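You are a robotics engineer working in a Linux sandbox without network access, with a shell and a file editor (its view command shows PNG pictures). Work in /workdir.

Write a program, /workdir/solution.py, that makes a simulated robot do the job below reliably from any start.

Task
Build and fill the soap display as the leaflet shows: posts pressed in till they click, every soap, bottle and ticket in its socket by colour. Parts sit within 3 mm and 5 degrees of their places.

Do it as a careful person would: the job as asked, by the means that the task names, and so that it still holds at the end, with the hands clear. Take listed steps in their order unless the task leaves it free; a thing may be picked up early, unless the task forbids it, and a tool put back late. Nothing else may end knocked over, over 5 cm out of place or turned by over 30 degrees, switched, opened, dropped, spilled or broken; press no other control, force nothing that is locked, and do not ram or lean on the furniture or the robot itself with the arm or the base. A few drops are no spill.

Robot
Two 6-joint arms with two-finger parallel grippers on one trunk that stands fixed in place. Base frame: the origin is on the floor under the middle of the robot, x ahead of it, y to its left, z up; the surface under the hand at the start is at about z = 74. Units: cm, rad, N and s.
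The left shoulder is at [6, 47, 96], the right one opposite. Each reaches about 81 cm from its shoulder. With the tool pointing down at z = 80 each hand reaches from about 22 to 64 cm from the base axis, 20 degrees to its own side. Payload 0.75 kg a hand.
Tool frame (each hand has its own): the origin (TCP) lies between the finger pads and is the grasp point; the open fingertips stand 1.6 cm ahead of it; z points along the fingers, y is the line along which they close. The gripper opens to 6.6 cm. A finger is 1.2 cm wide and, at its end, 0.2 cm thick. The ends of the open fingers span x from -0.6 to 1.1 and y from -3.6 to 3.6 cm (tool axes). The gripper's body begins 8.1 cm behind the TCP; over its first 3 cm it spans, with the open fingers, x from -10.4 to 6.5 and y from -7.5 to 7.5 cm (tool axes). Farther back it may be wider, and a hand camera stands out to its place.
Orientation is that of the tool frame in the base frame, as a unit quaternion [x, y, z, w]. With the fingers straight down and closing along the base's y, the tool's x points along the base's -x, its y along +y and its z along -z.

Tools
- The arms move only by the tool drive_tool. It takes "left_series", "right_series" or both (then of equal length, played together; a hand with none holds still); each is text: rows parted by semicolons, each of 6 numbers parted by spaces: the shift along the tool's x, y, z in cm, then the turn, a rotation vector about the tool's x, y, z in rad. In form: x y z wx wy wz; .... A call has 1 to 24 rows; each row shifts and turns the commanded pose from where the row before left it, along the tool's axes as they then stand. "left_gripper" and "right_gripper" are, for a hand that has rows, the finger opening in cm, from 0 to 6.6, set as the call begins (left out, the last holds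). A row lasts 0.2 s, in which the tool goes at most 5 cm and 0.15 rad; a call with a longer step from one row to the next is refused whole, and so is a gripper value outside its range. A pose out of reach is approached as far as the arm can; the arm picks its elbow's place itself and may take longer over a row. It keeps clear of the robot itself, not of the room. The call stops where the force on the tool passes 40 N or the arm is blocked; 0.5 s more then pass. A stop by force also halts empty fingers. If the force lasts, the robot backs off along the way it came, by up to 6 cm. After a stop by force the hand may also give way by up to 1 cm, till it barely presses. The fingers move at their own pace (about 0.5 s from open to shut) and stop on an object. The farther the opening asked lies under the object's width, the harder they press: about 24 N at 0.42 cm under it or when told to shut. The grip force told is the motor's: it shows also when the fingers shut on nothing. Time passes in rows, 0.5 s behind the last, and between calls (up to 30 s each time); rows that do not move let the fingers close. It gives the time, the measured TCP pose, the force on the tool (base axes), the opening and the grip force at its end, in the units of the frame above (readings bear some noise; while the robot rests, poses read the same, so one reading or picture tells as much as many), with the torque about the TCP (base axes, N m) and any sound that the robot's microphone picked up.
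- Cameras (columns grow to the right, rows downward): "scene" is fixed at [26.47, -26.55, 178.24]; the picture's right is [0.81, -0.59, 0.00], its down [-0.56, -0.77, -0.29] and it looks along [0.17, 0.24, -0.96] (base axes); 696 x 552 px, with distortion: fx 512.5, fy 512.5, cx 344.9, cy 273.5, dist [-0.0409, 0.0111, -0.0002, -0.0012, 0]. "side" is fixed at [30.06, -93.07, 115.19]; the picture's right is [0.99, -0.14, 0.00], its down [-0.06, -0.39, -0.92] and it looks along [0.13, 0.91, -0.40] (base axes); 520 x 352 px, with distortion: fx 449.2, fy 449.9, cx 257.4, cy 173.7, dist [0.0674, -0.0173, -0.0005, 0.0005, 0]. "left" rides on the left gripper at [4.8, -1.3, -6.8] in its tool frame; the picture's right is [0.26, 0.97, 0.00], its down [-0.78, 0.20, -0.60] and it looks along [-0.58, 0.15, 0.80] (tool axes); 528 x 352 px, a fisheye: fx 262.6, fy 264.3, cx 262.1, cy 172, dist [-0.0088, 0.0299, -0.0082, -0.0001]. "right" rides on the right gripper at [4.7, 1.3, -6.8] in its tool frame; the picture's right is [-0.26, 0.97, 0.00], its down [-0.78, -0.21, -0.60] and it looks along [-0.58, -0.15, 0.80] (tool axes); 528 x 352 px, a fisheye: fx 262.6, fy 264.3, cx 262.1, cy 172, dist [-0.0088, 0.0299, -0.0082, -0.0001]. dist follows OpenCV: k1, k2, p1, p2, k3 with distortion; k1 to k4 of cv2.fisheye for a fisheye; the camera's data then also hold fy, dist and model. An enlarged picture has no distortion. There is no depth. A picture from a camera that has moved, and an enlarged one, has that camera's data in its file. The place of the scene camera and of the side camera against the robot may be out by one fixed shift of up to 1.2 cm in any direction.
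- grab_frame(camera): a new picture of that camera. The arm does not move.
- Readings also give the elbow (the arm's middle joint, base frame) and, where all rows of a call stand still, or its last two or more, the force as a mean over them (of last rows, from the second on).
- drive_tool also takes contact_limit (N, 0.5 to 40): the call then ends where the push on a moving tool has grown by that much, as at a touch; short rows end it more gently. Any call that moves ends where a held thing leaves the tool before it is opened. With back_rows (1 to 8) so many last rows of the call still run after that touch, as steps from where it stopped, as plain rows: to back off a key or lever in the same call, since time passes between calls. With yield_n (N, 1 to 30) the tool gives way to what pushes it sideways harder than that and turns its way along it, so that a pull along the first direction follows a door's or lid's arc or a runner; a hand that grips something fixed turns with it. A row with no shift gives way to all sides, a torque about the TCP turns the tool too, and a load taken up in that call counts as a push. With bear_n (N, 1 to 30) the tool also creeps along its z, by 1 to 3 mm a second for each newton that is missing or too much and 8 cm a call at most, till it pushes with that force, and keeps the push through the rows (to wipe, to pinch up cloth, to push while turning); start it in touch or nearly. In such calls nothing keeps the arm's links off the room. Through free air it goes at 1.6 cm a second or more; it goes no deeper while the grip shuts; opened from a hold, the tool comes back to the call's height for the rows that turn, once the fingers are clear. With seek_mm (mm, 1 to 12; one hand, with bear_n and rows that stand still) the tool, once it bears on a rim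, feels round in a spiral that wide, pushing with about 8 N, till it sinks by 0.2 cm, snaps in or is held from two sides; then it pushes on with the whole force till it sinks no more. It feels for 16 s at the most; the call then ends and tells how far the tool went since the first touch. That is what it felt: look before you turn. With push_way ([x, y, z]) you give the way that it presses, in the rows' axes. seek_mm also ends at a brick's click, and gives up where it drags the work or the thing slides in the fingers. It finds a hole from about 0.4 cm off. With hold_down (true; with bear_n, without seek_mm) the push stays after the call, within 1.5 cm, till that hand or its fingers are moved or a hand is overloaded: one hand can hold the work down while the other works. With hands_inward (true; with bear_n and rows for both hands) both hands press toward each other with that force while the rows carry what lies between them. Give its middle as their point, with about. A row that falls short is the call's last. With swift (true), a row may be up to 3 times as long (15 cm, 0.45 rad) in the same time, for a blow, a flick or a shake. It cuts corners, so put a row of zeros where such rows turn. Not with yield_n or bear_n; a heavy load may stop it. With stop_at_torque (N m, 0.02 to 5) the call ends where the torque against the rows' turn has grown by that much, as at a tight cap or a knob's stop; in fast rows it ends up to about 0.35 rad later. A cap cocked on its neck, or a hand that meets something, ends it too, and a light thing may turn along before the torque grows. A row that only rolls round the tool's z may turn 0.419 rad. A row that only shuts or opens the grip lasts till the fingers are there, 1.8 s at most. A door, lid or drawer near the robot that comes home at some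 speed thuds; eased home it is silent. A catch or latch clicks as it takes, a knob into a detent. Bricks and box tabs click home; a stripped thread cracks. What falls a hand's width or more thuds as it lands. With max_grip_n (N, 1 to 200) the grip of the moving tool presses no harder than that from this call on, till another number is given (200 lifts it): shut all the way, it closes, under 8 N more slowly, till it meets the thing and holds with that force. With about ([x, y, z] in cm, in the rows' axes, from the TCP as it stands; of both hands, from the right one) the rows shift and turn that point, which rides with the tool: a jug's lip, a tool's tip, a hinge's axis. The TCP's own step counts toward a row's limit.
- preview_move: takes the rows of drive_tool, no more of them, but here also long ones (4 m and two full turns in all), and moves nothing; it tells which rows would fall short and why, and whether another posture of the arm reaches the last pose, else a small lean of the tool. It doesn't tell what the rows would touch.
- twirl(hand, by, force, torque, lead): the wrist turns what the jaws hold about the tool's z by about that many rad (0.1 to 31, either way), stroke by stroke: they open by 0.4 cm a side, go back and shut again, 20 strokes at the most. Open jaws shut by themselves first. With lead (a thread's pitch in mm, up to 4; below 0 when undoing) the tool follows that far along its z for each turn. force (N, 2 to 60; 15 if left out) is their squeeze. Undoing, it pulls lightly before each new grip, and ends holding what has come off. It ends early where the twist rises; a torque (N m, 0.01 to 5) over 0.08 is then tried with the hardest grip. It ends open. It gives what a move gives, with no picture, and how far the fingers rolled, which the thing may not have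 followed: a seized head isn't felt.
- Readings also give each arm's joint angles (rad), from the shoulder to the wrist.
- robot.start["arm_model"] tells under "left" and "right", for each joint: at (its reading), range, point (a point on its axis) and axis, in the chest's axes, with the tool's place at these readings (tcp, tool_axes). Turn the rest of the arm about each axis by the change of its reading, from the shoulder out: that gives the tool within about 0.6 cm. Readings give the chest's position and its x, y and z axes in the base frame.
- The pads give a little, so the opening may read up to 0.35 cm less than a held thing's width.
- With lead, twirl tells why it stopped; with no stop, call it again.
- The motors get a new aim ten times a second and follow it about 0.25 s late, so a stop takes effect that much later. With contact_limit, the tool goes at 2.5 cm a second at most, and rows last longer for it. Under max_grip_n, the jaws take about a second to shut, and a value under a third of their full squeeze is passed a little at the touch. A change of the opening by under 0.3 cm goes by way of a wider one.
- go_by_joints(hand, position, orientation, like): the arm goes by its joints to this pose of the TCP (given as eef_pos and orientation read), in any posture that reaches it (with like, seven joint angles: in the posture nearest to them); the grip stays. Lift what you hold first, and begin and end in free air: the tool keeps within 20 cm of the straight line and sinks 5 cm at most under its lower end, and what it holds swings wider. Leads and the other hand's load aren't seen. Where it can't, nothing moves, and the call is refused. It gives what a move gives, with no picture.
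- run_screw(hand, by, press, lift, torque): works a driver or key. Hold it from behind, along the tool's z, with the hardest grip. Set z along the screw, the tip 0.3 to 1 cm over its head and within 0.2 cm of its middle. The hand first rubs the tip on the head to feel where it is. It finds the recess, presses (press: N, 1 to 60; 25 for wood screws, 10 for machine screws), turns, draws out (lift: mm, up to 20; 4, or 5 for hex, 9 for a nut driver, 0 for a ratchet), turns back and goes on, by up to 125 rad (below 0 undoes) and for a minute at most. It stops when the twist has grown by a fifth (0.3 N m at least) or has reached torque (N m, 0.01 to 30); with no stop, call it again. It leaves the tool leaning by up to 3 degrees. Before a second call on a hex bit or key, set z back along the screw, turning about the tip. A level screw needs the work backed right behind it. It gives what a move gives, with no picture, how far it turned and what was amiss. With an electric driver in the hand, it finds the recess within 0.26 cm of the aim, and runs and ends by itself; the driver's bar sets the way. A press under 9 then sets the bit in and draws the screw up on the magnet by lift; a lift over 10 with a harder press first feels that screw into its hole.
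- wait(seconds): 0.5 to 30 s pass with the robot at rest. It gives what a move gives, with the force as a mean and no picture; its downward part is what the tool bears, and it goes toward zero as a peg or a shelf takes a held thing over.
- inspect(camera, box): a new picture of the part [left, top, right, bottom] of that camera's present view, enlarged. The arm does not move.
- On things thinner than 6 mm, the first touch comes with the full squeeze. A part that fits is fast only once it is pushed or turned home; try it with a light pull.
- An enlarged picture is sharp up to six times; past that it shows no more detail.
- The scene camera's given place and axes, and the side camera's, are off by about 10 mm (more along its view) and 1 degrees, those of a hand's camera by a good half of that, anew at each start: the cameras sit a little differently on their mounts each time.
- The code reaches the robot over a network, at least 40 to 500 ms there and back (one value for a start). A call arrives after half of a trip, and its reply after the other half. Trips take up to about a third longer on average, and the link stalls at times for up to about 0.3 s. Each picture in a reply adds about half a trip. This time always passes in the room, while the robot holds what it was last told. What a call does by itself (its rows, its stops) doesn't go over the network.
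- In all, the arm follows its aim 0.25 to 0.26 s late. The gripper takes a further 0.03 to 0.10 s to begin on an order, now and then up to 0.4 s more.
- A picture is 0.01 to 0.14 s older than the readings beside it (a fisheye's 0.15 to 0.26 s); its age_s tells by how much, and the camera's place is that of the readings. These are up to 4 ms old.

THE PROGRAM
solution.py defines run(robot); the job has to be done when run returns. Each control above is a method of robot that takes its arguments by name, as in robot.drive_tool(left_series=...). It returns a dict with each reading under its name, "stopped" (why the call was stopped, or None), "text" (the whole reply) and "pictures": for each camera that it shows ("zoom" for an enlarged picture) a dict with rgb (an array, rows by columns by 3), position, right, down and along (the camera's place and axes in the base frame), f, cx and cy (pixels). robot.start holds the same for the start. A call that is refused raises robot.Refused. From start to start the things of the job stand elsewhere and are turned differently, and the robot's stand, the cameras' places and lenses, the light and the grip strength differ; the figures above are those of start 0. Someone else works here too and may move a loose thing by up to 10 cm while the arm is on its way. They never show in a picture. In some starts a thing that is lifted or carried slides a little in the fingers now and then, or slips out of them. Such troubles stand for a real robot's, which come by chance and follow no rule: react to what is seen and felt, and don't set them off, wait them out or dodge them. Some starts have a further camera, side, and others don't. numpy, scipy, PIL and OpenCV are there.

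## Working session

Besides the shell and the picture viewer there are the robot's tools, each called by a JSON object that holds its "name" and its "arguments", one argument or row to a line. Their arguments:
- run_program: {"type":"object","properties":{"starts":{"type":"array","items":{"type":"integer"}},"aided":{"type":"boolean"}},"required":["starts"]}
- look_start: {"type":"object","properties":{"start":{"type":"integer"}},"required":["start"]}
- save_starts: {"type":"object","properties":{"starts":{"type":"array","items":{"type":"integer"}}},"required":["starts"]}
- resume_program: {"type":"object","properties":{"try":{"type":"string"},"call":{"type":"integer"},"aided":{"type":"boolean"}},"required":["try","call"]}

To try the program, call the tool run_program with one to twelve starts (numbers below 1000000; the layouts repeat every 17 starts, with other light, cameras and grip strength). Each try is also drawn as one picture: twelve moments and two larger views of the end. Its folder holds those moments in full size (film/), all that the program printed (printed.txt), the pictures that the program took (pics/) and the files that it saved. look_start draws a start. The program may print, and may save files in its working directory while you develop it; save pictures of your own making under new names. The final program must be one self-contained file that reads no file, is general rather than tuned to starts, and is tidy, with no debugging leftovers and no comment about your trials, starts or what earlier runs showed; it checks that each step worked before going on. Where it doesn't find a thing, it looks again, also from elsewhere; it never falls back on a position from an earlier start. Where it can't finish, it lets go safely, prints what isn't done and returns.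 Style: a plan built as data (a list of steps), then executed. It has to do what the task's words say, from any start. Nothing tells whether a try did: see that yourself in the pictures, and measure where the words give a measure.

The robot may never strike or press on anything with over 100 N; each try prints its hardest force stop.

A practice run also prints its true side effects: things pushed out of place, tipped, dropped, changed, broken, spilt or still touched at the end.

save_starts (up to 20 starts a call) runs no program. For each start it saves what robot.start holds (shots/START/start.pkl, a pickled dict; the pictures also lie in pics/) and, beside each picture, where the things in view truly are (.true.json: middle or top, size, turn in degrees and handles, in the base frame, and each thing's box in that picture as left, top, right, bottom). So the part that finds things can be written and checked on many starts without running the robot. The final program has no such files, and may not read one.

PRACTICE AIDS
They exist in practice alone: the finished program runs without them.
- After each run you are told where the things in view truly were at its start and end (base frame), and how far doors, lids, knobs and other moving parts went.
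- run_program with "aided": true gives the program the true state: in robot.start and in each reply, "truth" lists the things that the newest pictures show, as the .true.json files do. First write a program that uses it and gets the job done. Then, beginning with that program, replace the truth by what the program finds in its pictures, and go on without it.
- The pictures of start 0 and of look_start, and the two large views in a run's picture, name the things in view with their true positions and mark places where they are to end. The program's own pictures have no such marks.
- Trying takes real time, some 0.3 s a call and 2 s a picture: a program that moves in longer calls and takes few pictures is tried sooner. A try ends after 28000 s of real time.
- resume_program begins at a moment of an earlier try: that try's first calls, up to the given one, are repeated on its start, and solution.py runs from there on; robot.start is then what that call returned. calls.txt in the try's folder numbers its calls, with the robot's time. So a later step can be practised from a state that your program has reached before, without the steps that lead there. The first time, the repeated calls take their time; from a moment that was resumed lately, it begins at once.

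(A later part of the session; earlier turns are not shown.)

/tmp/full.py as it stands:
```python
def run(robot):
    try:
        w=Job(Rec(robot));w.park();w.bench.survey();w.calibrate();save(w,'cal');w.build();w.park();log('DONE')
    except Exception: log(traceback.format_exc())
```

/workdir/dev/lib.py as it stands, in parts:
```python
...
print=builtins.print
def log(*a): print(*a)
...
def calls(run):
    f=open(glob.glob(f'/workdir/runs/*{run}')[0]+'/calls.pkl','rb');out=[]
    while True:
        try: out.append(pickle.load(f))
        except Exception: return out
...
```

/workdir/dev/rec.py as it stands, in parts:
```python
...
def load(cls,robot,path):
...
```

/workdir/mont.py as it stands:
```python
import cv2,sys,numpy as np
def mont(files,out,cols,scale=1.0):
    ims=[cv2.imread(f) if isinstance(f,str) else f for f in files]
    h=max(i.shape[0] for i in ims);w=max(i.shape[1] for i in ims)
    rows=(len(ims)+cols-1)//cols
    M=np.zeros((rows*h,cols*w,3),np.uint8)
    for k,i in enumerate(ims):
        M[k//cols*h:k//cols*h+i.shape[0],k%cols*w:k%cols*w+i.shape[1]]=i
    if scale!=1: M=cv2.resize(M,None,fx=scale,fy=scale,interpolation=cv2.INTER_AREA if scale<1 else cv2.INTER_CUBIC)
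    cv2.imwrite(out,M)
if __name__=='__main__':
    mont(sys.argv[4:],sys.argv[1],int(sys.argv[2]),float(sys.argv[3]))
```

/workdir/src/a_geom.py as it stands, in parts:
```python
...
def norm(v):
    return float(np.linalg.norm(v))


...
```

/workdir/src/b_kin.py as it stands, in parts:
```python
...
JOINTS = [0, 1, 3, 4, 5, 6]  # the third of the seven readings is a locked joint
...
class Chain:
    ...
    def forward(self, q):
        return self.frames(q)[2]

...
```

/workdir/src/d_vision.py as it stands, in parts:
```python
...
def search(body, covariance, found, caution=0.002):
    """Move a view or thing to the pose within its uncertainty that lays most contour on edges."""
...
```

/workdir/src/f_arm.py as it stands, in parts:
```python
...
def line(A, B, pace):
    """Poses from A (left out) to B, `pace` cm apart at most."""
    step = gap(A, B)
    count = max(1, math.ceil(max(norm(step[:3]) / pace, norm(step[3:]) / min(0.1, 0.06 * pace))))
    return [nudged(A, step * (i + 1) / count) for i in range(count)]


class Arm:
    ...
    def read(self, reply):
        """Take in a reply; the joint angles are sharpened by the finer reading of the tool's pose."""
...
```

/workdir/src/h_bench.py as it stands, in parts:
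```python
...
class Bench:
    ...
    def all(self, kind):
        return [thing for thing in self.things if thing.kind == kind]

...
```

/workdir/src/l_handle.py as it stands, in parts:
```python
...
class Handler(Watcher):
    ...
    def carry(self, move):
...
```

```bash
cd /workdir && cat dev/lib.py | head -60; cat dev/rec.py; cat dev/sim.py; cat build.sh dev/full.py; ls runs/023_start240 | head -20
```

```text
import glob,pickle,sys,os,json
for _f in sorted(glob.glob('/workdir/src/*.py')): exec(compile(open(_f).read(),_f,'exec'))
exec(compile(open('/workdir/dev/rec.py').read(),'rec','exec'))
print=builtins.print
def log(*a): print(*a)
def snap(*a): pass
sys.path.insert(0,'/workdir')
from mont import mont
np.set_printoptions(precision=3,suppress=True,linewidth=200)
def calls(run):
    f=open(glob.glob(f'/workdir/runs/*{run}')[0]+'/calls.pkl','rb');out=[]
    while True:
        try: out.append(pickle.load(f))
        except Exception: return out
def pic(c,cam=None):
    p=c[2]['pictures'];p=dict(p[cam] if cam else list(p.values())[0])
    p['rgb']=cv2.imdecode(p['rgb'],1);return p
def show(p,level=150):
    i=(p['rgb'] if isinstance(p,dict) else p)[:,:,::-1].astype(float); return np.ascontiguousarray(np.clip(i*level/np.percentile(i,80),0,255).astype(np.uint8))
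def chains(st):
    ch=pose(st['chest position'],np.array(st['chest axes']).T)
    return {s:Chain(st['arm_model'][s],ch) for s in('left','right')}
def readT(r,s): return pose(r[s+'_eef_pos'],Rotation.from_quat(r[s+'_orientation']).as_matrix())
def draw(fit,view,scale=1):
    im=cv2.resize(show(view.rgb),None,fx=scale,fy=scale,interpolation=cv2.INTER_CUBIC)
    for c in fit.contours:
        if c.view is view:
            for p,b in zip(view.project(apply(c.thing.T,c.points)),c.belief):
                cv2.circle(im,tuple((((p+.5)*scale-.5)*8).astype(int)),8,(0,255,0) if b>.4 else (0,0,255),-1,cv2.LINE_AA,3)
    return im
def truth_things(tr):
    out=[]
    for t in tr:
        n=t['name'].split();R=about_z(np.radians(t['yaw']));c=np.array(t['centre'])
        foot=c-[0,0,t['size'][2]/2]
        if n[-1]=='base': out.append(Thing('base','wood',pose(c+[0,0,1.1],R)))
        elif n[-1]=='shelf': out.append(Thing('shelf','wood',pose(foot,R)))
        elif n[-1]=='board': out.append(Thing('header','teal',pose(foot,R)))
        elif n[-1]=='box': out.append(Thing('soap',n[0],pose(foot,R)))
        elif n[-1]=='ticket': out.append(Thing('ticket',n[0],pose(foot,R)))
    return out
def readq(ch,r,h):
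    T=readT(r,h);q=np.array(r[h+'_joint angles'])[JOINTS]
    W=np.r_[[1/.006]*3,[1/.0006]*3];J=ch.jacobian(q)*W[:,None]
    return q+np.linalg.solve(J.T@J+np.eye(6)/.0004**2,J.T@(W*gap(ch.forward(q),T)))
def rect(v,O,a,b,ra,rb,s,gam=1):
    A,B=np.meshgrid(np.arange(*ra,1/s),np.arange(*rb,1/s));im=v.sample(v.project(np.array(O,float)+A[...,None]*a+B[...,None]*b),v.rgb)
    im=np.clip((im[...,::-1]/150.)**gam*255,0,255).astype(np.uint8).copy()
    for i in range(int(np.ceil(ra[0])),int(ra[1])+1):
        for j in range(int(np.ceil(rb[0])),int(rb[1])+1):
            if s>8 or i%10==j%10==0: cv2.circle(im,(int((i-ra[0])*s),int((j-rb[0])*s)),2 if i%5==0 and j%5==0 else int(s>15),(0,0,255) if i==0 or j==0 else (0,255,255),-1)
    return im
class Replay:
    """replays recorded calls in order (skipping those of other names)"""
    class Refused(Exception): pass
    def __init__(s,run):
        s.C=calls(run);s.i=0;s.start=s.dec(s.C[0][2])
    def dec(s,r):
        r=dict(r)
        if r.get('pictures'): r['pictures']={c:dict(p,rgb=cv2.imdecode(p['rgb'],1)) for c,p in r['pictures'].items()}


# ---- development recorder
import pickle, time, builtins, traceback, sys, os
class Rec:
    def __init__(self, robot, n=0):
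        global REC
        REC=self
        self._r=robot; self.start=robot.start; self.Refused=robot.Refused; self.truth=None
        self._f=open('calls.pkl','wb'); self.n=n; self.t=0; self._save('start',{},robot.start)
    def _save(self,name,k,r):
        r=dict(r)
        if r.get('pictures'):
            r['pictures']={c:dict(p,rgb=cv2.imencode('.png',p['rgb'],[cv2.IMWRITE_PNG_COMPRESSION,1])[1]) for c,p in r['pictures'].items()}
        pickle.dump((name,k,r),self._f); self._f.flush()
    def __getattr__(self,name):
        fn=getattr(self._r,name)
        def call(**k):
            if time.time()-_t0>CAP: raise TimeoutError('cap')
            r=fn(**k); self.n+=1; self.t=r.get('time',self.t); self._save(name,k,r); self.truth=r.get('truth',self.truth)
            if r.get('stopped'): log('  !!',name,r.get('stopped'))
            for key in r:
                if 'out of reach' in key: log('  !!',r[key])
            return r
        return call
CAP=3900;_logf=None;REC=None;_t0=time.time()
def log(*a):
    global _logf
    if _logf is None: _logf=open('log.txt','w')
    with np.printoptions(precision=3,suppress=True,linewidth=250):
        builtins.print('[%d %.0f]'%((REC.n,REC.t) if REC else (0,0)),*[round(float(x),3) if isinstance(x,float) else x for x in a],file=_logf,flush=True)
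class _P(pickle.Pickler):
    def persistent_id(s,o):
        if isinstance(o,Rec): return ('robot',)
        if isinstance(o,Shape): return ('shape',[k for k,v in SHAPES.items() if v is o][0])
        if isinstance(o,type) and globals().get(o.__name__) is o and o.__module__==Rec.__module__: return ('class',o.__name__)
class _U(pickle.Unpickler):
    def persistent_load(s,i):
        if i==('class','FixedCamera'): return SceneCamera
        return REC if i[0]=='robot' else SHAPES[i[1]] if i[0]=='shape' else globals()[i[1]]
def save(w,name=None):
    if not name: w.bench.top=None
    top=getattr(w.bench,'top',None)
    if top: top.maps={}
    with open('state_%s.pkl'%(name or REC.n),'wb') as f: _P(f).dump((REC.n,w.__dict__))
    log('saved',name or '','real %.0f'%(time.time()-_t0),truth_note(w))
def load(cls,robot,path):
    r=Rec(robot) if robot else None
    n,d=_U(open(path,'rb')).load();w=cls.__new__(cls);w.__dict__.update(d)
    if r: r.n=n
    w.planner=Planner(w.arms,w.bench);w.__dict__.setdefault('vain_searches',Counter())
    if not isinstance(getattr(w.bench,'missing',[]),dict): w.bench.missing={t:[] for t in getattr(w.bench,'missing',[])}
    for a in w.arms: a.sounds='';a.chain.limits[1,1]=a.nominal.limits[1,1]=1.22173+.07
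    if not hasattr(w.arms[0],'lens'):
        f=open(os.path.dirname(path)+'/calls.pkl','rb');C=[pickle.load(f) for _ in range(n)]
        for a in w.arms:
            V=[View(dict(c[2]['pictures'][a.side],rgb=cv2.imdecode(c[2]['pictures'][a.side]['rgb'],1))) for c in C if c[0]=='grab_frame' and c[1]['camera']==a.side]
            a.lens=V[0];a.lens.grey=np.median([v.grey for v in V],axis=0)
    return w
def show(p,level=150):
    i=(p['rgb'] if isinstance(p,dict) else p)[:,:,::-1].astype(float); return np.ascontiguousarray(np.clip(i*level/np.percentile(i,80),0,255).astype(np.uint8))
def draw(fit,view,scale=1):
    im=cv2.resize(show(view.rgb),None,fx=scale,fy=scale,interpolation=cv2.INTER_CUBIC)
    for c in fit.contours:
        if c.view is view:
            for p,b in zip(view.project(apply(c.thing.T,c.points)),c.belief):
                cv2.circle(im,tuple((((p+.5)*scale-.5)*8).astype(int)),6,(0,255,0) if b>.4 else (0,0,255),-1,cv2.LINE_AA,3)
    return im
def snap(fit,views,name):
    os.makedirs('fit',exist_ok=True)
    for i,v in enumerate(views): cv2.imwrite('fit/%04d_%s_%d.jpg'%(REC.n,name,i),draw(fit,v))
def truth_note(w):
    if not REC.truth: return ''
    B=[t for t in REC.truth if t['name']=='display base']
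    if not B or not w.bench.seated: return ''
    B=pose(np.array(B[0]['centre'])+1.1*EZ,about_z(np.radians(B[0]['yaw'])));x,T=list(w.bench.seated.items())[-1]
    c=(x.corners(T).max(0)+x.corners(T).min(0))/2
    t=min(REC.truth,key=lambda t:norm(apply(inv(B),t['centre'])-c))
    e=apply(inv(B),t['centre'])-c
    return 'TRUTH %s %s tilt %s'%(t['name'],e.round(1),t.get('tilt')) if norm(e)<2 else ''
def resume(robot):
    """load the saved state that fits the robot's present readings"""
    import glob,json
    key=json.load(open('/workdir/dev/resume.json'))
    return load(Job,robot,key)
def print(*a): log('PRINT',*a)
def reload(robot,path):
    w=load(Job,robot,path)
    for k in('setbacks','actions','strokes'): w.__dict__.setdefault(k,Counter())
    w.__dict__.setdefault('arranged_for',None);pass
    for a in w.arms: a.rested=False;a.__dict__.setdefault('as_taken',a.in_hand)
    return w
def finish(w,fn):
    try: fn()
    except Exception: log(traceback.format_exc())
    try:
        w.withdraw();log('DONE; undone:',[(s.paint,s.kind) for s in w.undone()])
    except Exception: log(traceback.format_exc())
# planner-only simulation of whole jobs with stroke noise: python3 dev/sim.py seed start...   (uses the latest cal state of each start)
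import os;os.environ['OMP_NUM_THREADS']=os.environ['OPENBLAS_NUM_THREADS']='1'
exec(open('/workdir/dev/lib.py').read())
from multiprocessing import Pool
def log(*a):pass
def play(w,rng,tag):
    b=w.bench;out=[];worst=0
    while w.agenda():
        ag=w.agenda()
        try:
            for m in w.next_actions(ag):
                w.actions[ag[0]]+=1
                if isinstance(m,Stroke):
                    g=gap(m.path[0],m.path[-1]);e=np.r_[-unit(g[:2])*.6+rng.normal(size=2)*.6,0,0,0,rng.normal()*.04]
                    b.move_base(nudged(m.path[-1],e));out.append(m.arm.side[0].upper());continue
                m.thing.T=m.goal;out.append(('' if m.step else '~')+m.thing.kind[:2]+('%.0f'%m.cost if m.cost>8 and m.step else ''))
                if m.step: b.seated[m.thing]=pose(m.step.seat)
                else: m.thing.T=turned(shifted(m.goal,np.r_[rng.normal(size=2)*.2,0]),EZ*rng.normal()*.015,m.thing.middle())
        except Trouble as t:
            w.setbacks[ag[0]]+=2;out.append('!'+ag[0].kind[:2])
            if w.setbacks[ag[0]]>=6:
                with open(f'/tmp/sim_{tag}.pkl','wb') as f: _P(f).dump((0,w.__dict__))
                out.append('FAIL');break
    s=' '.join(out)
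    for k,n in (('bo',4),('so',5),('ti',5)): s=s.replace(' '.join([k]*n),k.upper())
    return s+' (%.0f %.0f %.0f)'%(*b.base.T[:2,3],math.degrees(heading(b.base.T[:3,0])))
def one(a):
    seed,start=a;t0=time.time();w=state('start'+start,'cal',Job);w.bench.top=None;w.planner.random=np.random.default_rng(seed)
    for k in('setbacks','actions','strokes'): setattr(w,k,Counter())
    w.arranged_for=None
    try: s=play(w,np.random.default_rng([seed,int(start)]),f'{start}_{seed}')
    except Exception: s=traceback.format_exc()[-400:]
    return '%s/%d'%(start,int(start)%17),s,'%.0fs'%(time.time()-t0)
if __name__=='__main__':
    with Pool(2) as P:
        for r in P.imap_unordered(one,[(int(sys.argv[1]),s) for s in sys.argv[2:]]): print(*r,flush=True)
#!/bin/bash
cd /workdir; cat src/*.py dev/rec.py ${1:-/tmp/e.py} > solution.py; python3 -c "import ast;ast.parse(open('solution.py').read())"
def run(robot):
    w=Job(Rec(robot))
    def go(): w.prepare();save(w,'cal');w.build()
    finish(w,go)
calls.pkl
calls.txt
film
film.png
fit
log.txt
pics
printed.txt
solution.py
state_1007.pkl
state_1051.pkl
state_1084.pkl
state_112.pkl
state_1121.pkl
state_138.pkl
state_178.pkl
state_205.pkl
state_245.pkl
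state_290.pkl
state_336.pkl
```

```bash
cd /workdir && cat src/b_kin.py; grep -n "def excess" -A4 src/*.py; cat dev/fake.py
```

```text
# ---------------------------------------------------------------- arm kinematics

JOINTS = [0, 1, 3, 4, 5, 6]  # the third of the seven readings is a locked joint
WAIST_TO_MAST = 1.65  # turned farther inward, an arm comes near the mast between the shoulders


class Chain:
    """Waist, shoulder, elbow and a roll-pitch-roll wrist, sized from the robot's own arm model."""

    def __init__(self, model, chest):
        points = np.array(model["point"], float)[JOINTS]
        at = np.array(model["at"], float)[JOINTS]
        self.limits = np.array(model["range"], float)[JOINTS]
        self.limits[1, 1] += 0.07  # the shoulder needs less margin than the rest, as it sags beyond its command
        mirror = float(np.sign(model["axis"][0][2]))
        self.signs = np.array([mirror, 1, 1, mirror, 1, mirror])
        self.zero = np.zeros(6)
        self.root = chest @ pose(points[1])
        upper = about_z(-mirror * at[0]) @ (points[2] - points[1])
        self.upper = norm(upper)
        self.crook = math.atan2(upper[0], upper[2]) - at[1]
        self.fore = norm(points[4] - points[2])
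        self.hand = norm(np.array(model["tcp"]) - points[4])

    def with_errors(self, errors):
        """The same chain with six offsets to its joint readings and six to its mounting."""
        chain = copy.copy(self)
        chain.zero, chain.root = errors[:6], nudged(self.root, errors[6:12])
        return chain

    def frames(self, q):
        """The poses of the upper arm at the shoulder, the forearm at the elbow, and the tool."""
        q = np.moveaxis((q + self.zero) * self.signs, -1, 0)
        waist, shoulder = self.root[:3, :3] @ about_z(q[0]), self.root[:3, 3]
        upper = waist @ about_y(q[1] + self.crook)
        fore = waist @ about_y(q[1] + q[2]) @ about_z(q[3])
        tool = fore @ about_y(q[4]) @ about_z(q[5])
        elbow = shoulder + self.upper * upper[..., 2]
        tcp = elbow + self.fore * fore[..., 2] + self.hand * tool[..., 2]
        return pose(shoulder, upper), pose(elbow, fore), pose(tcp, tool)

    def forward(self, q):
        return self.frames(q)[2]

    def axes(self, q):
        """The tool pose, a point on each joint's axis, and the axes."""
        upper, fore, tool = self.frames(q)
        points = np.array([upper[:3, 3]] * 2 + [fore[:3, 3]] + [apply(tool, -self.hand * EZ)] * 3)
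        axes = np.array([self.root[:3, 2], upper[:3, 1], upper[:3, 1], fore[:3, 2], fore[:3, 1], tool[:3, 2]])
        return tool, points, axes * self.signs[:, None]

    def jacobian(self, q):
        tool, points, axes = self.axes(q)
        return np.vstack([np.cross(axes, tool[:3, 3] - points).T, axes.T])

    def weight(self, q):
        """The torque (N m) that the arm's own weight puts on each joint."""
        tool, points, axes = self.axes(q)
        masses = ((0.9, points[2], 2), (0.5, points[3], 3), (0.8, apply(tool, (-1, 0, -10)), 6))
        return sum(0.0981 * mass * np.sum(np.cross(EZ, centre - points) * axes, 1) * (np.arange(6) < joints)
                   for mass, centre, joints in masses)

    def postures(self, T):
        """Both joint sets, wrist flipped and not, for each tool pose; the arm is straight where it falls short."""
        T = inv(self.root) @ T
        x, y, z = np.moveaxis(T[..., :3, 3] - self.hand * T[..., :3, 2], -1, 0)
        cosine = (x * x + y * y + z * z - self.upper ** 2 - self.fore ** 2) / (2 * self.upper * self.fore)
        waist, bend = np.arctan2(y, x), np.arccos(np.clip(cosine, -1, 1))
        lean = np.arctan2(np.hypot(x, y), z) - np.arctan2(self.fore * np.sin(bend), self.upper + self.fore * np.cos(bend))
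        W = about_y(-lean - bend) @ about_z(-waist) @ T[..., :3, :3]
        pitch = np.arccos(np.clip(W[..., 2, 2], -1, 1))
        first, last = np.arctan2(W[..., 1, 2], W[..., 0, 2]), np.arctan2(W[..., 2, 1], -W[..., 2, 0])
        both = [np.stack([waist, lean - self.crook, bend + self.crook, wrap(first + flip), sign * pitch, wrap(last + flip)], -1)
                for flip, sign in ((0, 1), (math.pi, -1))]
        return np.stack(both, -2) * self.signs - self.zero

    def nearest(self, T, q):
        return min(self.postures(T), key=lambda other: norm(other - q))

    def room(self, q):
        """How far the joints are from their limits and the elbow from straight."""
        room = np.minimum(q - self.limits[:, 0], self.limits[:, 1] - q).min(-1)
        return np.minimum(room, q[..., 2] - self.crook - 0.25)

    def strain(self, q):
        """The cost of working in a posture: stretched out, near a limit, or with a straight wrist."""
        room, pitch = self.room(q), np.minimum(np.abs(q[..., 4]), np.abs(q[..., 4] + self.zero[4]))
        cost = excess(q[..., 2] - self.crook, 1.3, 0.6) + excess(room, 0.4, 0.18) + excess(pitch, 0.7, 0.35)
        return np.where((room > 0.1) & (pitch > 0.2) & (q[..., 0] < WAIST_TO_MAST), cost, np.inf)


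def finger_boxes(opening):
    """The fingers as flights of steps: x range, inner and outer face, z range."""
    steps = (((-0.3, 1.0), 0.0, 0.4, (1.1, 1.6)), ((-0.6, 1.2), 0.0, 0.65, (0.4, 1.1)), ((-1.0, 1.4), 0.0, 1.05, (-0.6, 0.4)),
             ((-1.4, 1.6), 0.1, 1.6, (-1.5, -0.6)), ((-2.3, 2.0), 0.2, 2.5, (-3.2, -1.5)), ((-3.3, 2.5), 0.3, 2.8, (-8.1, -3.2)))
    return [box(x, (side * (opening / 2 + inner), side * (opening / 2 + outer)), z)
            for x, inner, outer, z in steps for side in (-1, 1)]


def finger_hulls(opening):
    """The fingers more coarsely."""
    steps = (((-3.3, 2.5), 2.8, (-8.1, -1.5)), ((-1.4, 1.6), 1.6, (-1.5, 1.6)))
    return [box(x, (side * opening / 2, side * (opening / 2 + outer)), z) for x, outer, z in steps for side in (-1, 1)]


PALM_BOXES = [box((-4.4, 2.8), (-7.7, 7.7), (-11.6, -7.9)), box((-3.6, 3.3), (-3.1, 3.1), (-23.0, -11.6)),
              box((-12.2, -3.6), (-2.7, 2.7), (-15.0, -9.2))]
CAMERA_BOX = box((2.8, 6.8), (-2.9, 2.9), (-11.0, -6.3))
FOREARM_BOX, UPPER_ARM_BOX = box((-3.5, 3.5), (-4.2, 4.2), (-3, 30)), box((-4, 6), (-5, 5), (0, 33))
BEAM_BOX = box((-15, 17), (-60, 60), (60, 83))
PEDESTAL_BOXES = [box((-15, 15), (39 * side, 55 * side), (60, 98)) for side in (-1, 1)]


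def hand_boxes(opening):
    return finger_boxes(opening) + PALM_BOXES + [CAMERA_BOX]
src/a_geom.py:107:def excess(value, free, unit_cost):
src/a_geom.py-108-    """A cost that is nothing up to `free` and grows squarely from there, through 1 at `unit_cost`."""
src/a_geom.py-109-    return np.maximum((value - free) / (unit_cost - free), 0) ** 2
src/a_geom.py-110-
src/a_geom.py-111-
# a kinematic stand-in that hands out recorded pictures: only for running through code paths
class Fake:
    class Refused(Exception): pass
    def __init__(s,w,run,n):
        s.w=w;s.q={a.side:a.q.copy() for a in w.arms};s.aim={a.side:a.aim.copy() for a in w.arms};s.op={a.side:a.opening for a in w.arms};s.P={};s.n=0
        f=open(glob.glob(f'/workdir/runs/*{run}')[-1]+'/calls.pkl','rb')
        for i in range(n+1):
            try: name,k,r=pickle.load(f)
            except Exception: break
            if name in('grab_frame','inspect'): s.P[name,k['camera']]=s.P[name,k['camera'],str(k.get('box'))]=r
        for o in (*w.arms,w.bench.scene): o.robot=s
    def reply(s):
        r={};s.n+=1
        for a in s.w.arms:
            T=a.nominal.forward(s.q[a.side]);h=a.side+'_'
            r.update({h+'eef_pos':T[:3,3],h+'orientation':Rotation.from_matrix(T[:3,:3]).as_quat(),h+'joint angles':np.insert(s.q[a.side],2,0),h+'gripper_width':s.op[a.side],h+'ft_force':[0,0,0]})
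        return r
    def set(s,a,q): s.q[a.side]=q+a.SAG*a.nominal.weight(q)
    def go_by_joints(s,hand,position,orientation,like):
        a=s.w.arms[hand=='right'];q=np.array(like)[JOINTS];s.aim[hand]=a.nominal.forward(q);s.set(a,q);return s.reply()
    def drive_tool(s,**k):
        for a in s.w.arms:
            h=a.side
            if h+'_series' not in k: continue
            q=s.q[h]
            for row in k[h+'_series'].split(';'):
                s.aim[h]=s.aim[h]@nudged(np.eye(4),np.array(row.split(),float));q=a.nominal.nearest(s.aim[h],q)
            s.set(a,q);s.op[h]=k.get(h+'_gripper',s.op[h])
        return s.reply()
    def wait(s,seconds): return s.reply()
    def grab_frame(s,camera): return Replay.dec(None,s.P['grab_frame',camera])
    def inspect(s,camera,box): return Replay.dec(None,s.P.get(('inspect',camera,str(box))) or s.P.get(('inspect',camera)) or s.P['inspect','scene'])
```

```bash
cd /workdir && cat > dev/carry.py <<'E'
# carry paths in recorded runs: how far from the table's near edge, how high
exec(open('/workdir/dev/lib.py').read())
import re
out=[]
for d in sorted(glob.glob('/workdir/runs/02[23]_start*')):
    run=d.split('/')[-1]
    f=open(d+'/calls.pkl','rb');C=[]
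    while True:
        try: c=pickle.load(f)
        except Exception: break
        c[2].pop('pictures',None);C.append(c)
    w=load(Job,None,d+'/state_cal.pkl');edge=w.bench.all('header')[0].T[0,3]-33
    L=[(int(m[1]),m[2],m[3]) for m in re.finditer(r'\[(\d+) \d+\] === carry (\w+ \w+) .*? (left|right) arm',open(d+'/log.txt').read())]
    for n,name,side in L:
        arm=w.arms[side=='right'];held=False;P=[];T=[];Q=[]
        for i in range(n+1,len(C)):
            g=C[i][1].get(side+'_gripper')
            if g is not None:
                if held: break
                held=g==0
            elif held and C[i][0] in('go_by_joints','drive_tool') and (C[i][1].get('hand')==side or side+'_series' in C[i][1]):
                j=max(k for k in range(i) if side+'_joint angles' in C[k][2])
                qa,qb=(np.array(C[k][2][side+'_joint angles'])[JOINTS] for k in(j,i))
                if C[i][0]=='go_by_joints': P.append(arm.chain.forward(np.linspace(qa,qb,20))[:,:3,3]);T+=[(C[i][2]['time']-C[j][2]['time'])/20]*20
        if P: out.append((run,n,name,side,np.vstack(P),np.array(T),edge,w.bench.near_edge))
pickle.dump(out,open('/tmp/carry.pkl','wb'))
E
time python3 dev/carry.py; cat > /tmp/c2.py <<'E'
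import pickle,numpy as np
O=pickle.load(open('/tmp/carry.pkl','rb'))
print(sorted({round(o[7]-o[6],1) for o in O}))
for k in('support','shelf','post','header','bottle','soap','ticket'):
    S=[o for o in O if o[2].endswith(k)]
    d=np.concatenate([o[4][:,0]-o[6] for o in S]);z=np.concatenate([o[4][:,2]-74 for o in S]);t=np.concatenate([np.r_[0,np.linalg.norm(np.diff(o[4],axis=0),axis=1)] for o in S])
    print(k,len(S),'len %.0f'%(t.sum()/len(S)),'share of way within 0,4,8,12 of edge',[round(t[d<m].sum()/t.sum(),2) for m in(0,4,8,12)],'height mean %.0f, >25: %.2f'%((z*t).sum()/t.sum(),t[z>25].sum()/t.sum()))
E
python3 /tmp/c2.py
```

```text
[np.float64(-0.3), np.float64(-0.2), np.float64(-0.1), np.float64(0.1), np.float64(0.2), np.float64(0.5), np.float64(0.7), np.float64(0.8), np.float64(0.9), np.float64(1.0), np.float64(1.2), np.float64(1.4), np.float64(1.5), np.float64(1.6), np.float64(1.7), np.float64(1.8), np.float64(2.3), np.float64(2.5), np.float64(2.6), np.float64(2.8), np.float64(2.9), np.float64(3.2)]
support 59 len 31 share of way within 0,4,8,12 of edge [np.float64(0.0), np.float64(0.01), np.float64(0.07), np.float64(0.19)] height mean 17, >25: 0.13
shelf 30 len 39 share of way within 0,4,8,12 of edge [np.float64(0.01), np.float64(0.03), np.float64(0.2), np.float64(0.36)] height mean 21, >25: 0.26
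post 79 len 38 share of way within 0,4,8,12 of edge [np.float64(0.01), np.float64(0.09), np.float64(0.13), np.float64(0.21)] height mean 18, >25: 0.15
header 22 len 34 share of way within 0,4,8,12 of edge [np.float64(0.0), np.float64(0.0), np.float64(0.0), np.float64(0.01)] height mean 33, >25: 0.82
bottle 97 len 61 share of way within 0,4,8,12 of edge [np.float64(0.03), np.float64(0.13), np.float64(0.23), np.float64(0.4)] height mean 25, >25: 0.41
soap 133 len 43 share of way within 0,4,8,12 of edge [np.float64(0.02), np.float64(0.09), np.float64(0.21), np.float64(0.32)] height mean 23, >25: 0.31
ticket 118 len 31 share of way within 0,4,8,12 of edge [np.float64(0.03), np.float64(0.09), np.float64(0.23), np.float64(0.44)] height mean 17, >25: 0.10
real	0m5.220s
user	0m2.602s
sys	0m2.213s
```

```bash
cd /workdir && sed -n 1,125p src/k_watch.py; grep -n -B14 -A6 "passed its limit" runs/022_start230/log.txt | cut -c1-200 | head -40
```

```text
# ---------------------------------------------------------------- watching the work

Sighting = namedtuple("Sighting", "T seat share")  # where a part and its seat are; how much of its contour was found

CAUTION = 0.008  # how much a close look trusts what is expected over a better fit farther off


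def sits(sighting, step, slack=1.0):
    """Whether a part was seen in its seat; only the header is not centred by its sockets."""
    off = gap(np.eye(4), inv(sighting.seat) @ sighting.T)
    along = 0.14 if step.kind == "header" else 0.4
    return bool(np.all(np.abs(off[:5]) < slack * np.array([along, 0.4, 0.33, 0.1, 0.1])))


class Watcher(Worker):
    def __init__(self, robot):
        super().__init__(robot)
        self.vain_searches = Counter()

    def look(self, arm, marks, screens, keep_off, liking):
        """Bring a hand's camera to a free place from which it sees some points; `liking` rates its lines of sight."""
        random, tries, target = self.planner.random, 8000, marks.mean(0)
        R = (about_z(random.uniform(0, 7, tries)) @ about_y(math.pi - random.uniform(0.2, 1.55, tries))
             @ about_z(random.uniform(0, 7, tries)))
        T = pose(target - random.uniform(22, 58, (tries, 1)) * R[..., 2], R) @ inv(arm.mount)
        q = arm.chain.postures(T[T[:, 2, 3] > TABLE + 12]).reshape(-1, 6)
        q = np.vstack([arm.q, q[arm.chain.strain(q) < 2.5][:2000]])
        q = q[Router(arm, stacked(self.bench.obstacles() + keep_off), 5.0).room(q) > 5.0][:500]
        tools, way = arm.chain.forward(q), np.linalg.norm((q - arm.q) * Router.SWEEP, axis=1)
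        cameras, from_hand = tools @ arm.mount, (marks - tools[:, None, :3, 3]) @ tools[:, :3, :3]
        eyes, sights = cameras[:, :3, 3], unit(target - cameras[:, :3, 3])
        hidden = (blocked(np.repeat(eyes, len(marks), 0), np.tile(marks, (len(q), 1)), screens)
                  | blocked(arm.mount[:3, 3], from_hand.reshape(-1, 3), finger_boxes(6.6))).reshape(-1, len(marks)).mean(1)
        merit = (liking(sights) - 2 * hidden - np.linalg.norm(target - eyes, axis=1) / 70 - way / 1000 - 0.2 * (way > 0)
                 - 9 * (np.sum(sights * cameras[:, :3, 2], 1) < 0.98))
        for best in np.argsort(-merit)[:3]:
            with contextlib.suppress(NoWay):
                if way[best] > 0:
                    self.travel(arm, q[best], 4.0)
                    log("  look", arm, len(q), "hidden", hidden[best], "dist", norm(target - eyes[best]), sights[best].round(1))
                break
        if arm.opening < 6.3:
            arm.grip(6.6)

    def watch(self, arm, thing, T, postures, afresh=False):
        """Bring an arm's camera to see a part's lower end at T, across the view of the other hand in its first posture."""
        other, random = self.other(arm), self.planner.random
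        foot = np.clip(random.normal(0, 1.5, (30, 3)), -1, 1) * thing.shape.blocks[0][1] * (1, 1, 0)
        marks, tool = apply(T, foot) + random.uniform(1.3, 3.5, (30, 1)) * EZ, other.chain.forward(postures[0])
        its_sight, own_sight = (unit(marks.mean(0) - camera[:3, 3]) for camera in (tool @ other.mount, arm.tool() @ arm.mount))

        def liking(sights):
            stale = afresh * (sights @ own_sight > 0.9)
            return 0.3 * np.abs(sights @ tool[:3, 1]) - (sights @ its_sight) ** 2 - (sights[:, 2] + 0.55) ** 2 - stale

        self.look(arm, marks, self.bench.standing(but=[thing]) + other.boxes(postures[0]),
                  [b for q in (other.q, *postures) for b in other.boxes(q)] + thing.boxes(T), liking)

    def views_of(self, thing, near=None):
        """Pictures of a thing by the hand that is near it, by hands that look at it, and from above if the arms allow."""
        scene, views = self.bench.scene, []
        points = np.vstack([thing.corners(), thing.T[:3, 3] + CORNERS * (5, 5, 2)])
        for arm in sorted(self.arms, key=lambda one: one is not near):
            camera = arm.tool() @ arm.mount
            if arm is near or unit(thing.T[:3, 3] - camera[:3, 3]) @ camera[:3, 2] > 0.9:
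                views.append(arm.view(None if arm is near else points))
                views[-1].hidden_by += self.other(arm).boxes()
        screens = [b for arm in self.arms for b in arm.boxes()]
        if np.mean(blocked(scene.whole.T[:3, 3], thing.corners(), screens)) < 0.5:
            for view in filter(None, [scene.close_up(points)]):
                view.hidden_by = screens
                views.append(view)
        return views

    def examine(self, thing, afresh=False):
        """Pictures of a resting thing by both hands, each from where it sees best."""
        for arm in self.arms:
            self.watch(arm, thing, thing.T, [self.other(arm).q], afresh)
        return self.views_of(thing)

    def likeliest(self, views, thing, guesses):
        """Move a thing to the first of some guesses (pose, covariance) unless a later one fits clearly better."""
        merits, poses = [], []
        for thing.T, covariance in guesses:
            merits.append(self.bench.locate(views, thing, covariance, CAUTION) - 0.06 * bool(merits))
            poses.append(thing.T)
            if len(merits) > 2 and max(merits) > 0.75:
                break
        thing.T = poses[np.argmax(merits)]
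        return guesses[np.argmax(merits)]

    def measure(self, views, thing, guesses, step):
        """Locate a part, and the seat that a step has for it, as seen from the first view's camera."""
        bench, eye = self.bench, views[0]
        display = [part for part in bench.display() if part is not thing]
        owners = [part for part in bench.seated if part.kind == step.into]
        free = {view: spread(0.15, 0.003) for view in views}
        free.update({part: spread([0.07, 0.07, 0.02], 0.04 / part.shape.blocks[0][1].max(), part.T) for part in display})
        free[bench.base] = on_its_level(bench.base, 0.3, 0.02)
        priors, carriers = {body: body.T for body in free}, {thing: eye, **dict.fromkeys(display[1:], bench.base)}
        search(bench.base, free[bench.base], contours(views, display, bench.things))
        bench.follow_base()
        for view in views:
            search(view, free[view], contours([view], display, bench.things), CAUTION)
        moved = eye.T @ inv(priors[eye])
        guess, free[thing] = self.likeliest(views, thing, [(moved @ T, covariance) for T, covariance in guesses])
        priors[thing] = inv(moved) @ guess
        fit = Fit(views, [thing, *display], free, bench.things, priors, carriers)
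        snap(fit, views, "m")
        log("  measure", [np.round(fit.support(thing, v), 2) for v in views], "ties", [fit.support(v)[1] - fit.support(thing, v)[1] for v in views],
            gap(priors[bench.base], bench.base.T)[[0, 1, 5]])
        seat = bench.base.T @ pose(step.seat)
        if owners:
            rims = [np.r_[bench.seated[part][:2, 3] if len(owners) > 1 else step.seat[:2], step.seat[2] + step.depth] for part in owners]
            nominal = apply(bench.base.T, rims)
            seen = np.array([apply(part.T @ inv(bench.seated[part]), rim) for part, rim in zip(owners, rims)])
            turn = wrap(heading(seen[-1] - seen[0]) - heading(nominal[-1] - nominal[0]))
            log("  owners", (seen - nominal).round(2).tolist(), [np.round(fit.support(p), 2) for p in owners])
            seat = nudged(seat, np.r_[(seen - nominal).mean(0), 0, 0, turn])
        back = priors[eye] @ inv(eye.T)
        sighting = Sighting(back @ thing.T, back @ seat, fit.support(thing)[0])
        bench.follow_base()
        for view in views:
95-[329 517]   sight wood base 0.991 [-0.092  0.059 -0.003]
96-[331 522]   shut [0.07 0.   0.09] 3.9 3.92
97-[332 524]    behind [ 0.81  1.07 -0.02  0.01  0.01  0.02] [ 10. -18.  -6.] 3.9
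98-[333 525]    behind [ 0.45  0.69 -0.02  0.01 -0.    0.03] [  7. -16.  -5.] 3.9
99-[334 527]    behind [ 0.19  0.39 -0.05  0.02  0.    0.03] [  6. -14.  -0.] 3.9
100-[335 528]    behind [-0.03  0.11 -0.12  0.02  0.01  0.03] [  6. -14.   0.] 3.92
101-[336 529]    behind [-0.03  0.1  -0.12  0.02  0.01  0.03] [  1. -12.   1.] 3.9
102-[342 535]   slid: to plan [-0.12  -0.107 -0.04 ] to felt [ 0.092 -0.131 -0.007] 0.976
103-[342 535] saved  real 945 
104-[342 535]   rehearsed [38.12  -1.073] -173.404 ['l'] 22.493 22.302
105-[342 535] === slide left arm [11.2 -6.2 -0.3] [ 2.478 -8.326  0.417]
106-[348 555]   sight wood base 0.969 [0.194 0.073 0.005]
107-[351 561]   shut [ 0.06 -0.1  -0.02] 3.9 3.92
108-[352 563]    behind [ 0.35 -1.81  0.15 -0.05 -0.03  0.01] [-11.  25.  13.] 3.98
109:[353 564]   !! drive_tool stopped in row 2 (left hand): the force on the tool passed its limit at 40 N (the readings are from after the stop); the commanded pose is now the measured one
110:[355 568] PRINT Taking stock, as the left arm was stopped (stopped in row 2 (left hand): the force on the tool passed its limit at 40 N (the readings are from after the stop); the commanded pose i
111-[355 568] saved trouble355 real 983 
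112-[365 574]   display [0.45 1.  ] [-0.696 -0.559 -0.059]
113-[365 574]   stock: seated wood shelf 0.961
114-[365 574] saved  real 999 
115-[365 574]   rehearsed [37.016  6.398] 179.064 ['l'] 21.688 21.652
116-[365 574] === slide left arm [-11.2  -6.2  -0.3] [1.818 3.274 0.174]
```

```bash
cd /workdir && cat > /tmp/s.py <<'E'
import glob,re,numpy as np
R=[]
for f in sorted(glob.glob('runs/02[0-3]_start*/log.txt')):
    for blk in open(f).read().split('=== slide')[1:]:
        blk=blk.split('===')[0]
        B=[(np.array(m[1].split(),float),np.array(m[2].split(),float)) for m in re.finditer(r'behind \[(.*?)\] \[(.*?)\]',blk)]
        m=re.search(r'to plan \[(.*?)\]',blk)
        if B:
            F=np.array([b[1] for b in B]);i=np.linalg.norm(F,axis=1).argmax()
            R.append((np.linalg.norm(F[i]),np.hypot(*F[i,:2]),F[i,2],np.hypot(*B[i][0][3:5]),f[5:17],m and m[1]))
A=np.array([r[:4] for r in R]);print(len(A),np.percentile(A[:,0],[10,50,75,90,97]))
for lo,hi in((-30,-8),(-8,-4),(-4,0),(0,4),(4,8),(8,30)):
    s=(A[:,2]>=lo)&(A[:,2]<hi);print(lo,hi,s.sum(),A[s,1].mean().round(1),A[s,3].mean().round(3))
for r in sorted(R,key=lambda r:-r[0])[:10]: print(np.round(r[:4],2),r[4:])
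E
python3 /tmp/s.py; sed -n 125,215p src/k_watch.py
```

```text
192 [13.6381817  17.73414225 21.44761059 26.23160951 29.69034343]
-30 -8 6 13.3 0.011
-8 -4 73 16.2 0.015
-4 0 24 14.5 0.015
0 4 28 16.5 0.024
4 8 39 20.6 0.025
8 30 22 24.0 0.03
[3.537e+01 3.362e+01 1.100e+01 3.000e-02] ('021_start217', ' 1.097 -1.242 -0.041')
[32.02 30.41 10.    0.04] ('022_start230', '-3.078 -2.087 -0.042')
[3.069e+01 2.780e+01 1.300e+01 2.000e-02] ('020_start194', ' 0.591  1.12  -0.025')
[30.25 27.31 13.    0.06] ('022_start230', None)
[3.003e+01 2.865e+01 9.000e+00 3.000e-02] ('021_start217', ' 2.401 -1.844 -0.079')
[3.003e+01 2.921e+01 7.000e+00 2.000e-02] ('023_start246', ' 0.75   1.297 -0.001')
[29.56 27.02 12.    0.04] ('021_start219', '-0.32  -0.089  0.011')
[29.03 28.18  7.    0.03] ('021_start217', ' 0.663 -1.198 -0.026')
[29.02 26.42 12.    0.04] ('020_start194', '1.182 0.079 0.09 ')
[2.891e+01 2.778e+01 8.000e+00 2.000e-02] ('023_start251', ' 0.533 -0.471 -0.044')
        for view in views:
            view.T = priors[view]
        return sighting

    def check_seated(self, views, thing, step):
        """Whether pictures show a part in its seat."""
        sighting = self.measure(views, thing, [(thing.T, spread(0.15, 0.02, thing.T)), (thing.T, spread(0.7, 0.1, thing.T))], step)
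        log("  verify", thing, gap(np.eye(4), inv(sighting.seat) @ sighting.T).round(2), sighting.share)
        return sighting.share > 0.55 and sits(sighting, step, 1.5)

    def sight(self, arm, thing):
        """Place a resting thing more exactly, by a picture of the hand's camera."""
        before = thing.T
        share = self.bench.locate([arm.view()], thing, on_its_level(thing, 0.4, 0.08))
        log("  sight", thing, share, gap(before, thing.T)[[0, 1, 5]])
        faint = thing.paint == "white" or thing.kind in HOLDER_DEPTHS  # before the leaflet, or edge on
        if share < (0.33 if faint else 0.55):
            thing.T = before
            raise Trouble(f"the {thing} is no longer where it was")

    def take_stock(self, suspects=()):
        """With the arms out of the way, check where everything is, and find again what has moved."""
        bench = self.bench
        self.park()
        top = bench.scene.overview()
        bench.find_display(top)
        for thing in bench.loose():
            before = thing.T
            share = 0 if thing in suspects else bench.locate([top], thing, on_its_level(thing, 0.3, 0.05))
            if share < 0.55:
                log("  stock: lost", thing, share)
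                thing.T = before
                bench.lose(thing)
        for thing, step in bench.done():
            if thing.kind == "post" or any(other.into == thing.kind == "support" for _, other in bench.done()):
                continue  # locked in, or borne out by the shelf
            share = bench.locate([top], thing, spread(0.1, 0.01, thing.T), CAUTION)
            bench.follow_base()
            log("  stock: seated", thing, share)
            if (share < 0.82 or thing in suspects) and not any(
                    self.check_seated(self.examine(thing, afresh), thing, step) for afresh in (False, True)):
                bench.lose(thing)
        for thing in list(bench.missing):
            elsewhere = self.other_overviews(thing) if self.vain_searches[thing] < 2 else []
            if not any(self.find(thing, view) for view in itertools.chain([top], elsewhere)):
                self.vain_searches[thing] += 1
                print(f"The {thing} is nowhere to be seen.")

    def other_overviews(self, thing):
        """The table as the hands see it: first round a thing's last known place, then on either side."""
        for place in (thing.middle(), (42, 25), (42, -25)):
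            for arm in self.arms:
                other, marks = self.other(arm), (*place[:2], TABLE + 3) + CORNERS * (6, 6, 0)
                self.park(other)
                self.look(arm, marks, self.bench.standing(), other.boxes(), lambda sights: -2 * sights[:, 2])
                yield Overview([arm.view()])

    def find(self, thing, top):
        """Seek a missing part in an overview, and settle how it lies by closer looks."""
        bench, last, best, found = self.bench, thing.T, 0.57, None

        def rated(poses):
            for thing.T in poses:
                for tilt in (0.01, 0.15):
                    freedom = spread([0.5, 0.5, 3 * tilt], [tilt, tilt, 0.1], pose(thing.middle()), thing.T[:3, 3])
                    yield bench.locate(views, thing, freedom) - 0.4 * tilt - 0.01 * norm(gap(last, thing.T)[3:]), thing.T

        for guesses in itertools.takewhile(lambda _: best < 0.72, bench.guesses(top, thing)):
            thing.T = guesses[0]
            bench.things.append(thing)
            try:
                views = self.examine(thing)
                fits = list(rated(guesses))
                fits += rated(twins(thing, best_of(fits)))
            finally:
                bench.things.remove(thing)
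            merit, thing.T = max(fits, key=lambda fit: fit[0])
            log("  find", thing, np.round([f[0] for f in fits], 2), thing.middle().round(1), thing.T[:3, 2].round(2))
            if merit > best and all(norm(thing.middle() - other.middle()) > 1 for other in bench.all(thing.kind)):
                best, found = merit, thing.T
        if found is None:
            thing.T = last
            return False
        thing.T = found
        on_table = thing.resting(squared_up(found[:3, :3]), thing.middle())
        if not thing.shape.drums and np.abs(thing.corners(on_table) - thing.corners()).max() < 0.3 or thing.middle()[2] < TABLE:
            thing.T = on_table
        del bench.missing[thing]
        bench.things.append(thing)
        return True
```

```bash
cd /workdir && cat > /tmp/c3.py <<'E'
import pickle,numpy as np,cv2,sys
O=pickle.load(open(sys.argv[1] if len(sys.argv)>1 else '/tmp/carry.pkl','rb'))
im=np.full((760,1500,3),255,np.uint8)
for j,k in enumerate(('support','shelf','post','bottle','soap','ticket')):
    ox,oy=j%3*500+250,j//3*380+300
    cv2.line(im,(ox-240,oy),(ox+240,oy),(0,0,0),2);cv2.putText(im,k,(ox-240,oy-270),0,.6,(0,0,0))
    for o in O:
        if o[2].endswith(k):
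            P=o[4];U=np.c_[ox-5*P[:,1],oy-5*(P[:,0]-o[6])].astype(int)
            for a,b,z in zip(U,U[1:],P[:,2]):
                h=np.clip((z-84)/30,0,1);cv2.line(im,tuple(map(int,a)),tuple(map(int,b)),(int(255*(1-h)),60,int(255*h)),1,cv2.LINE_AA)
            cv2.circle(im,tuple(map(int,U[-1])),2,(0,160,0),-1)
cv2.imwrite('v/a.png',im)
E
python3 /tmp/c3.py
```

```text
(no output)
```

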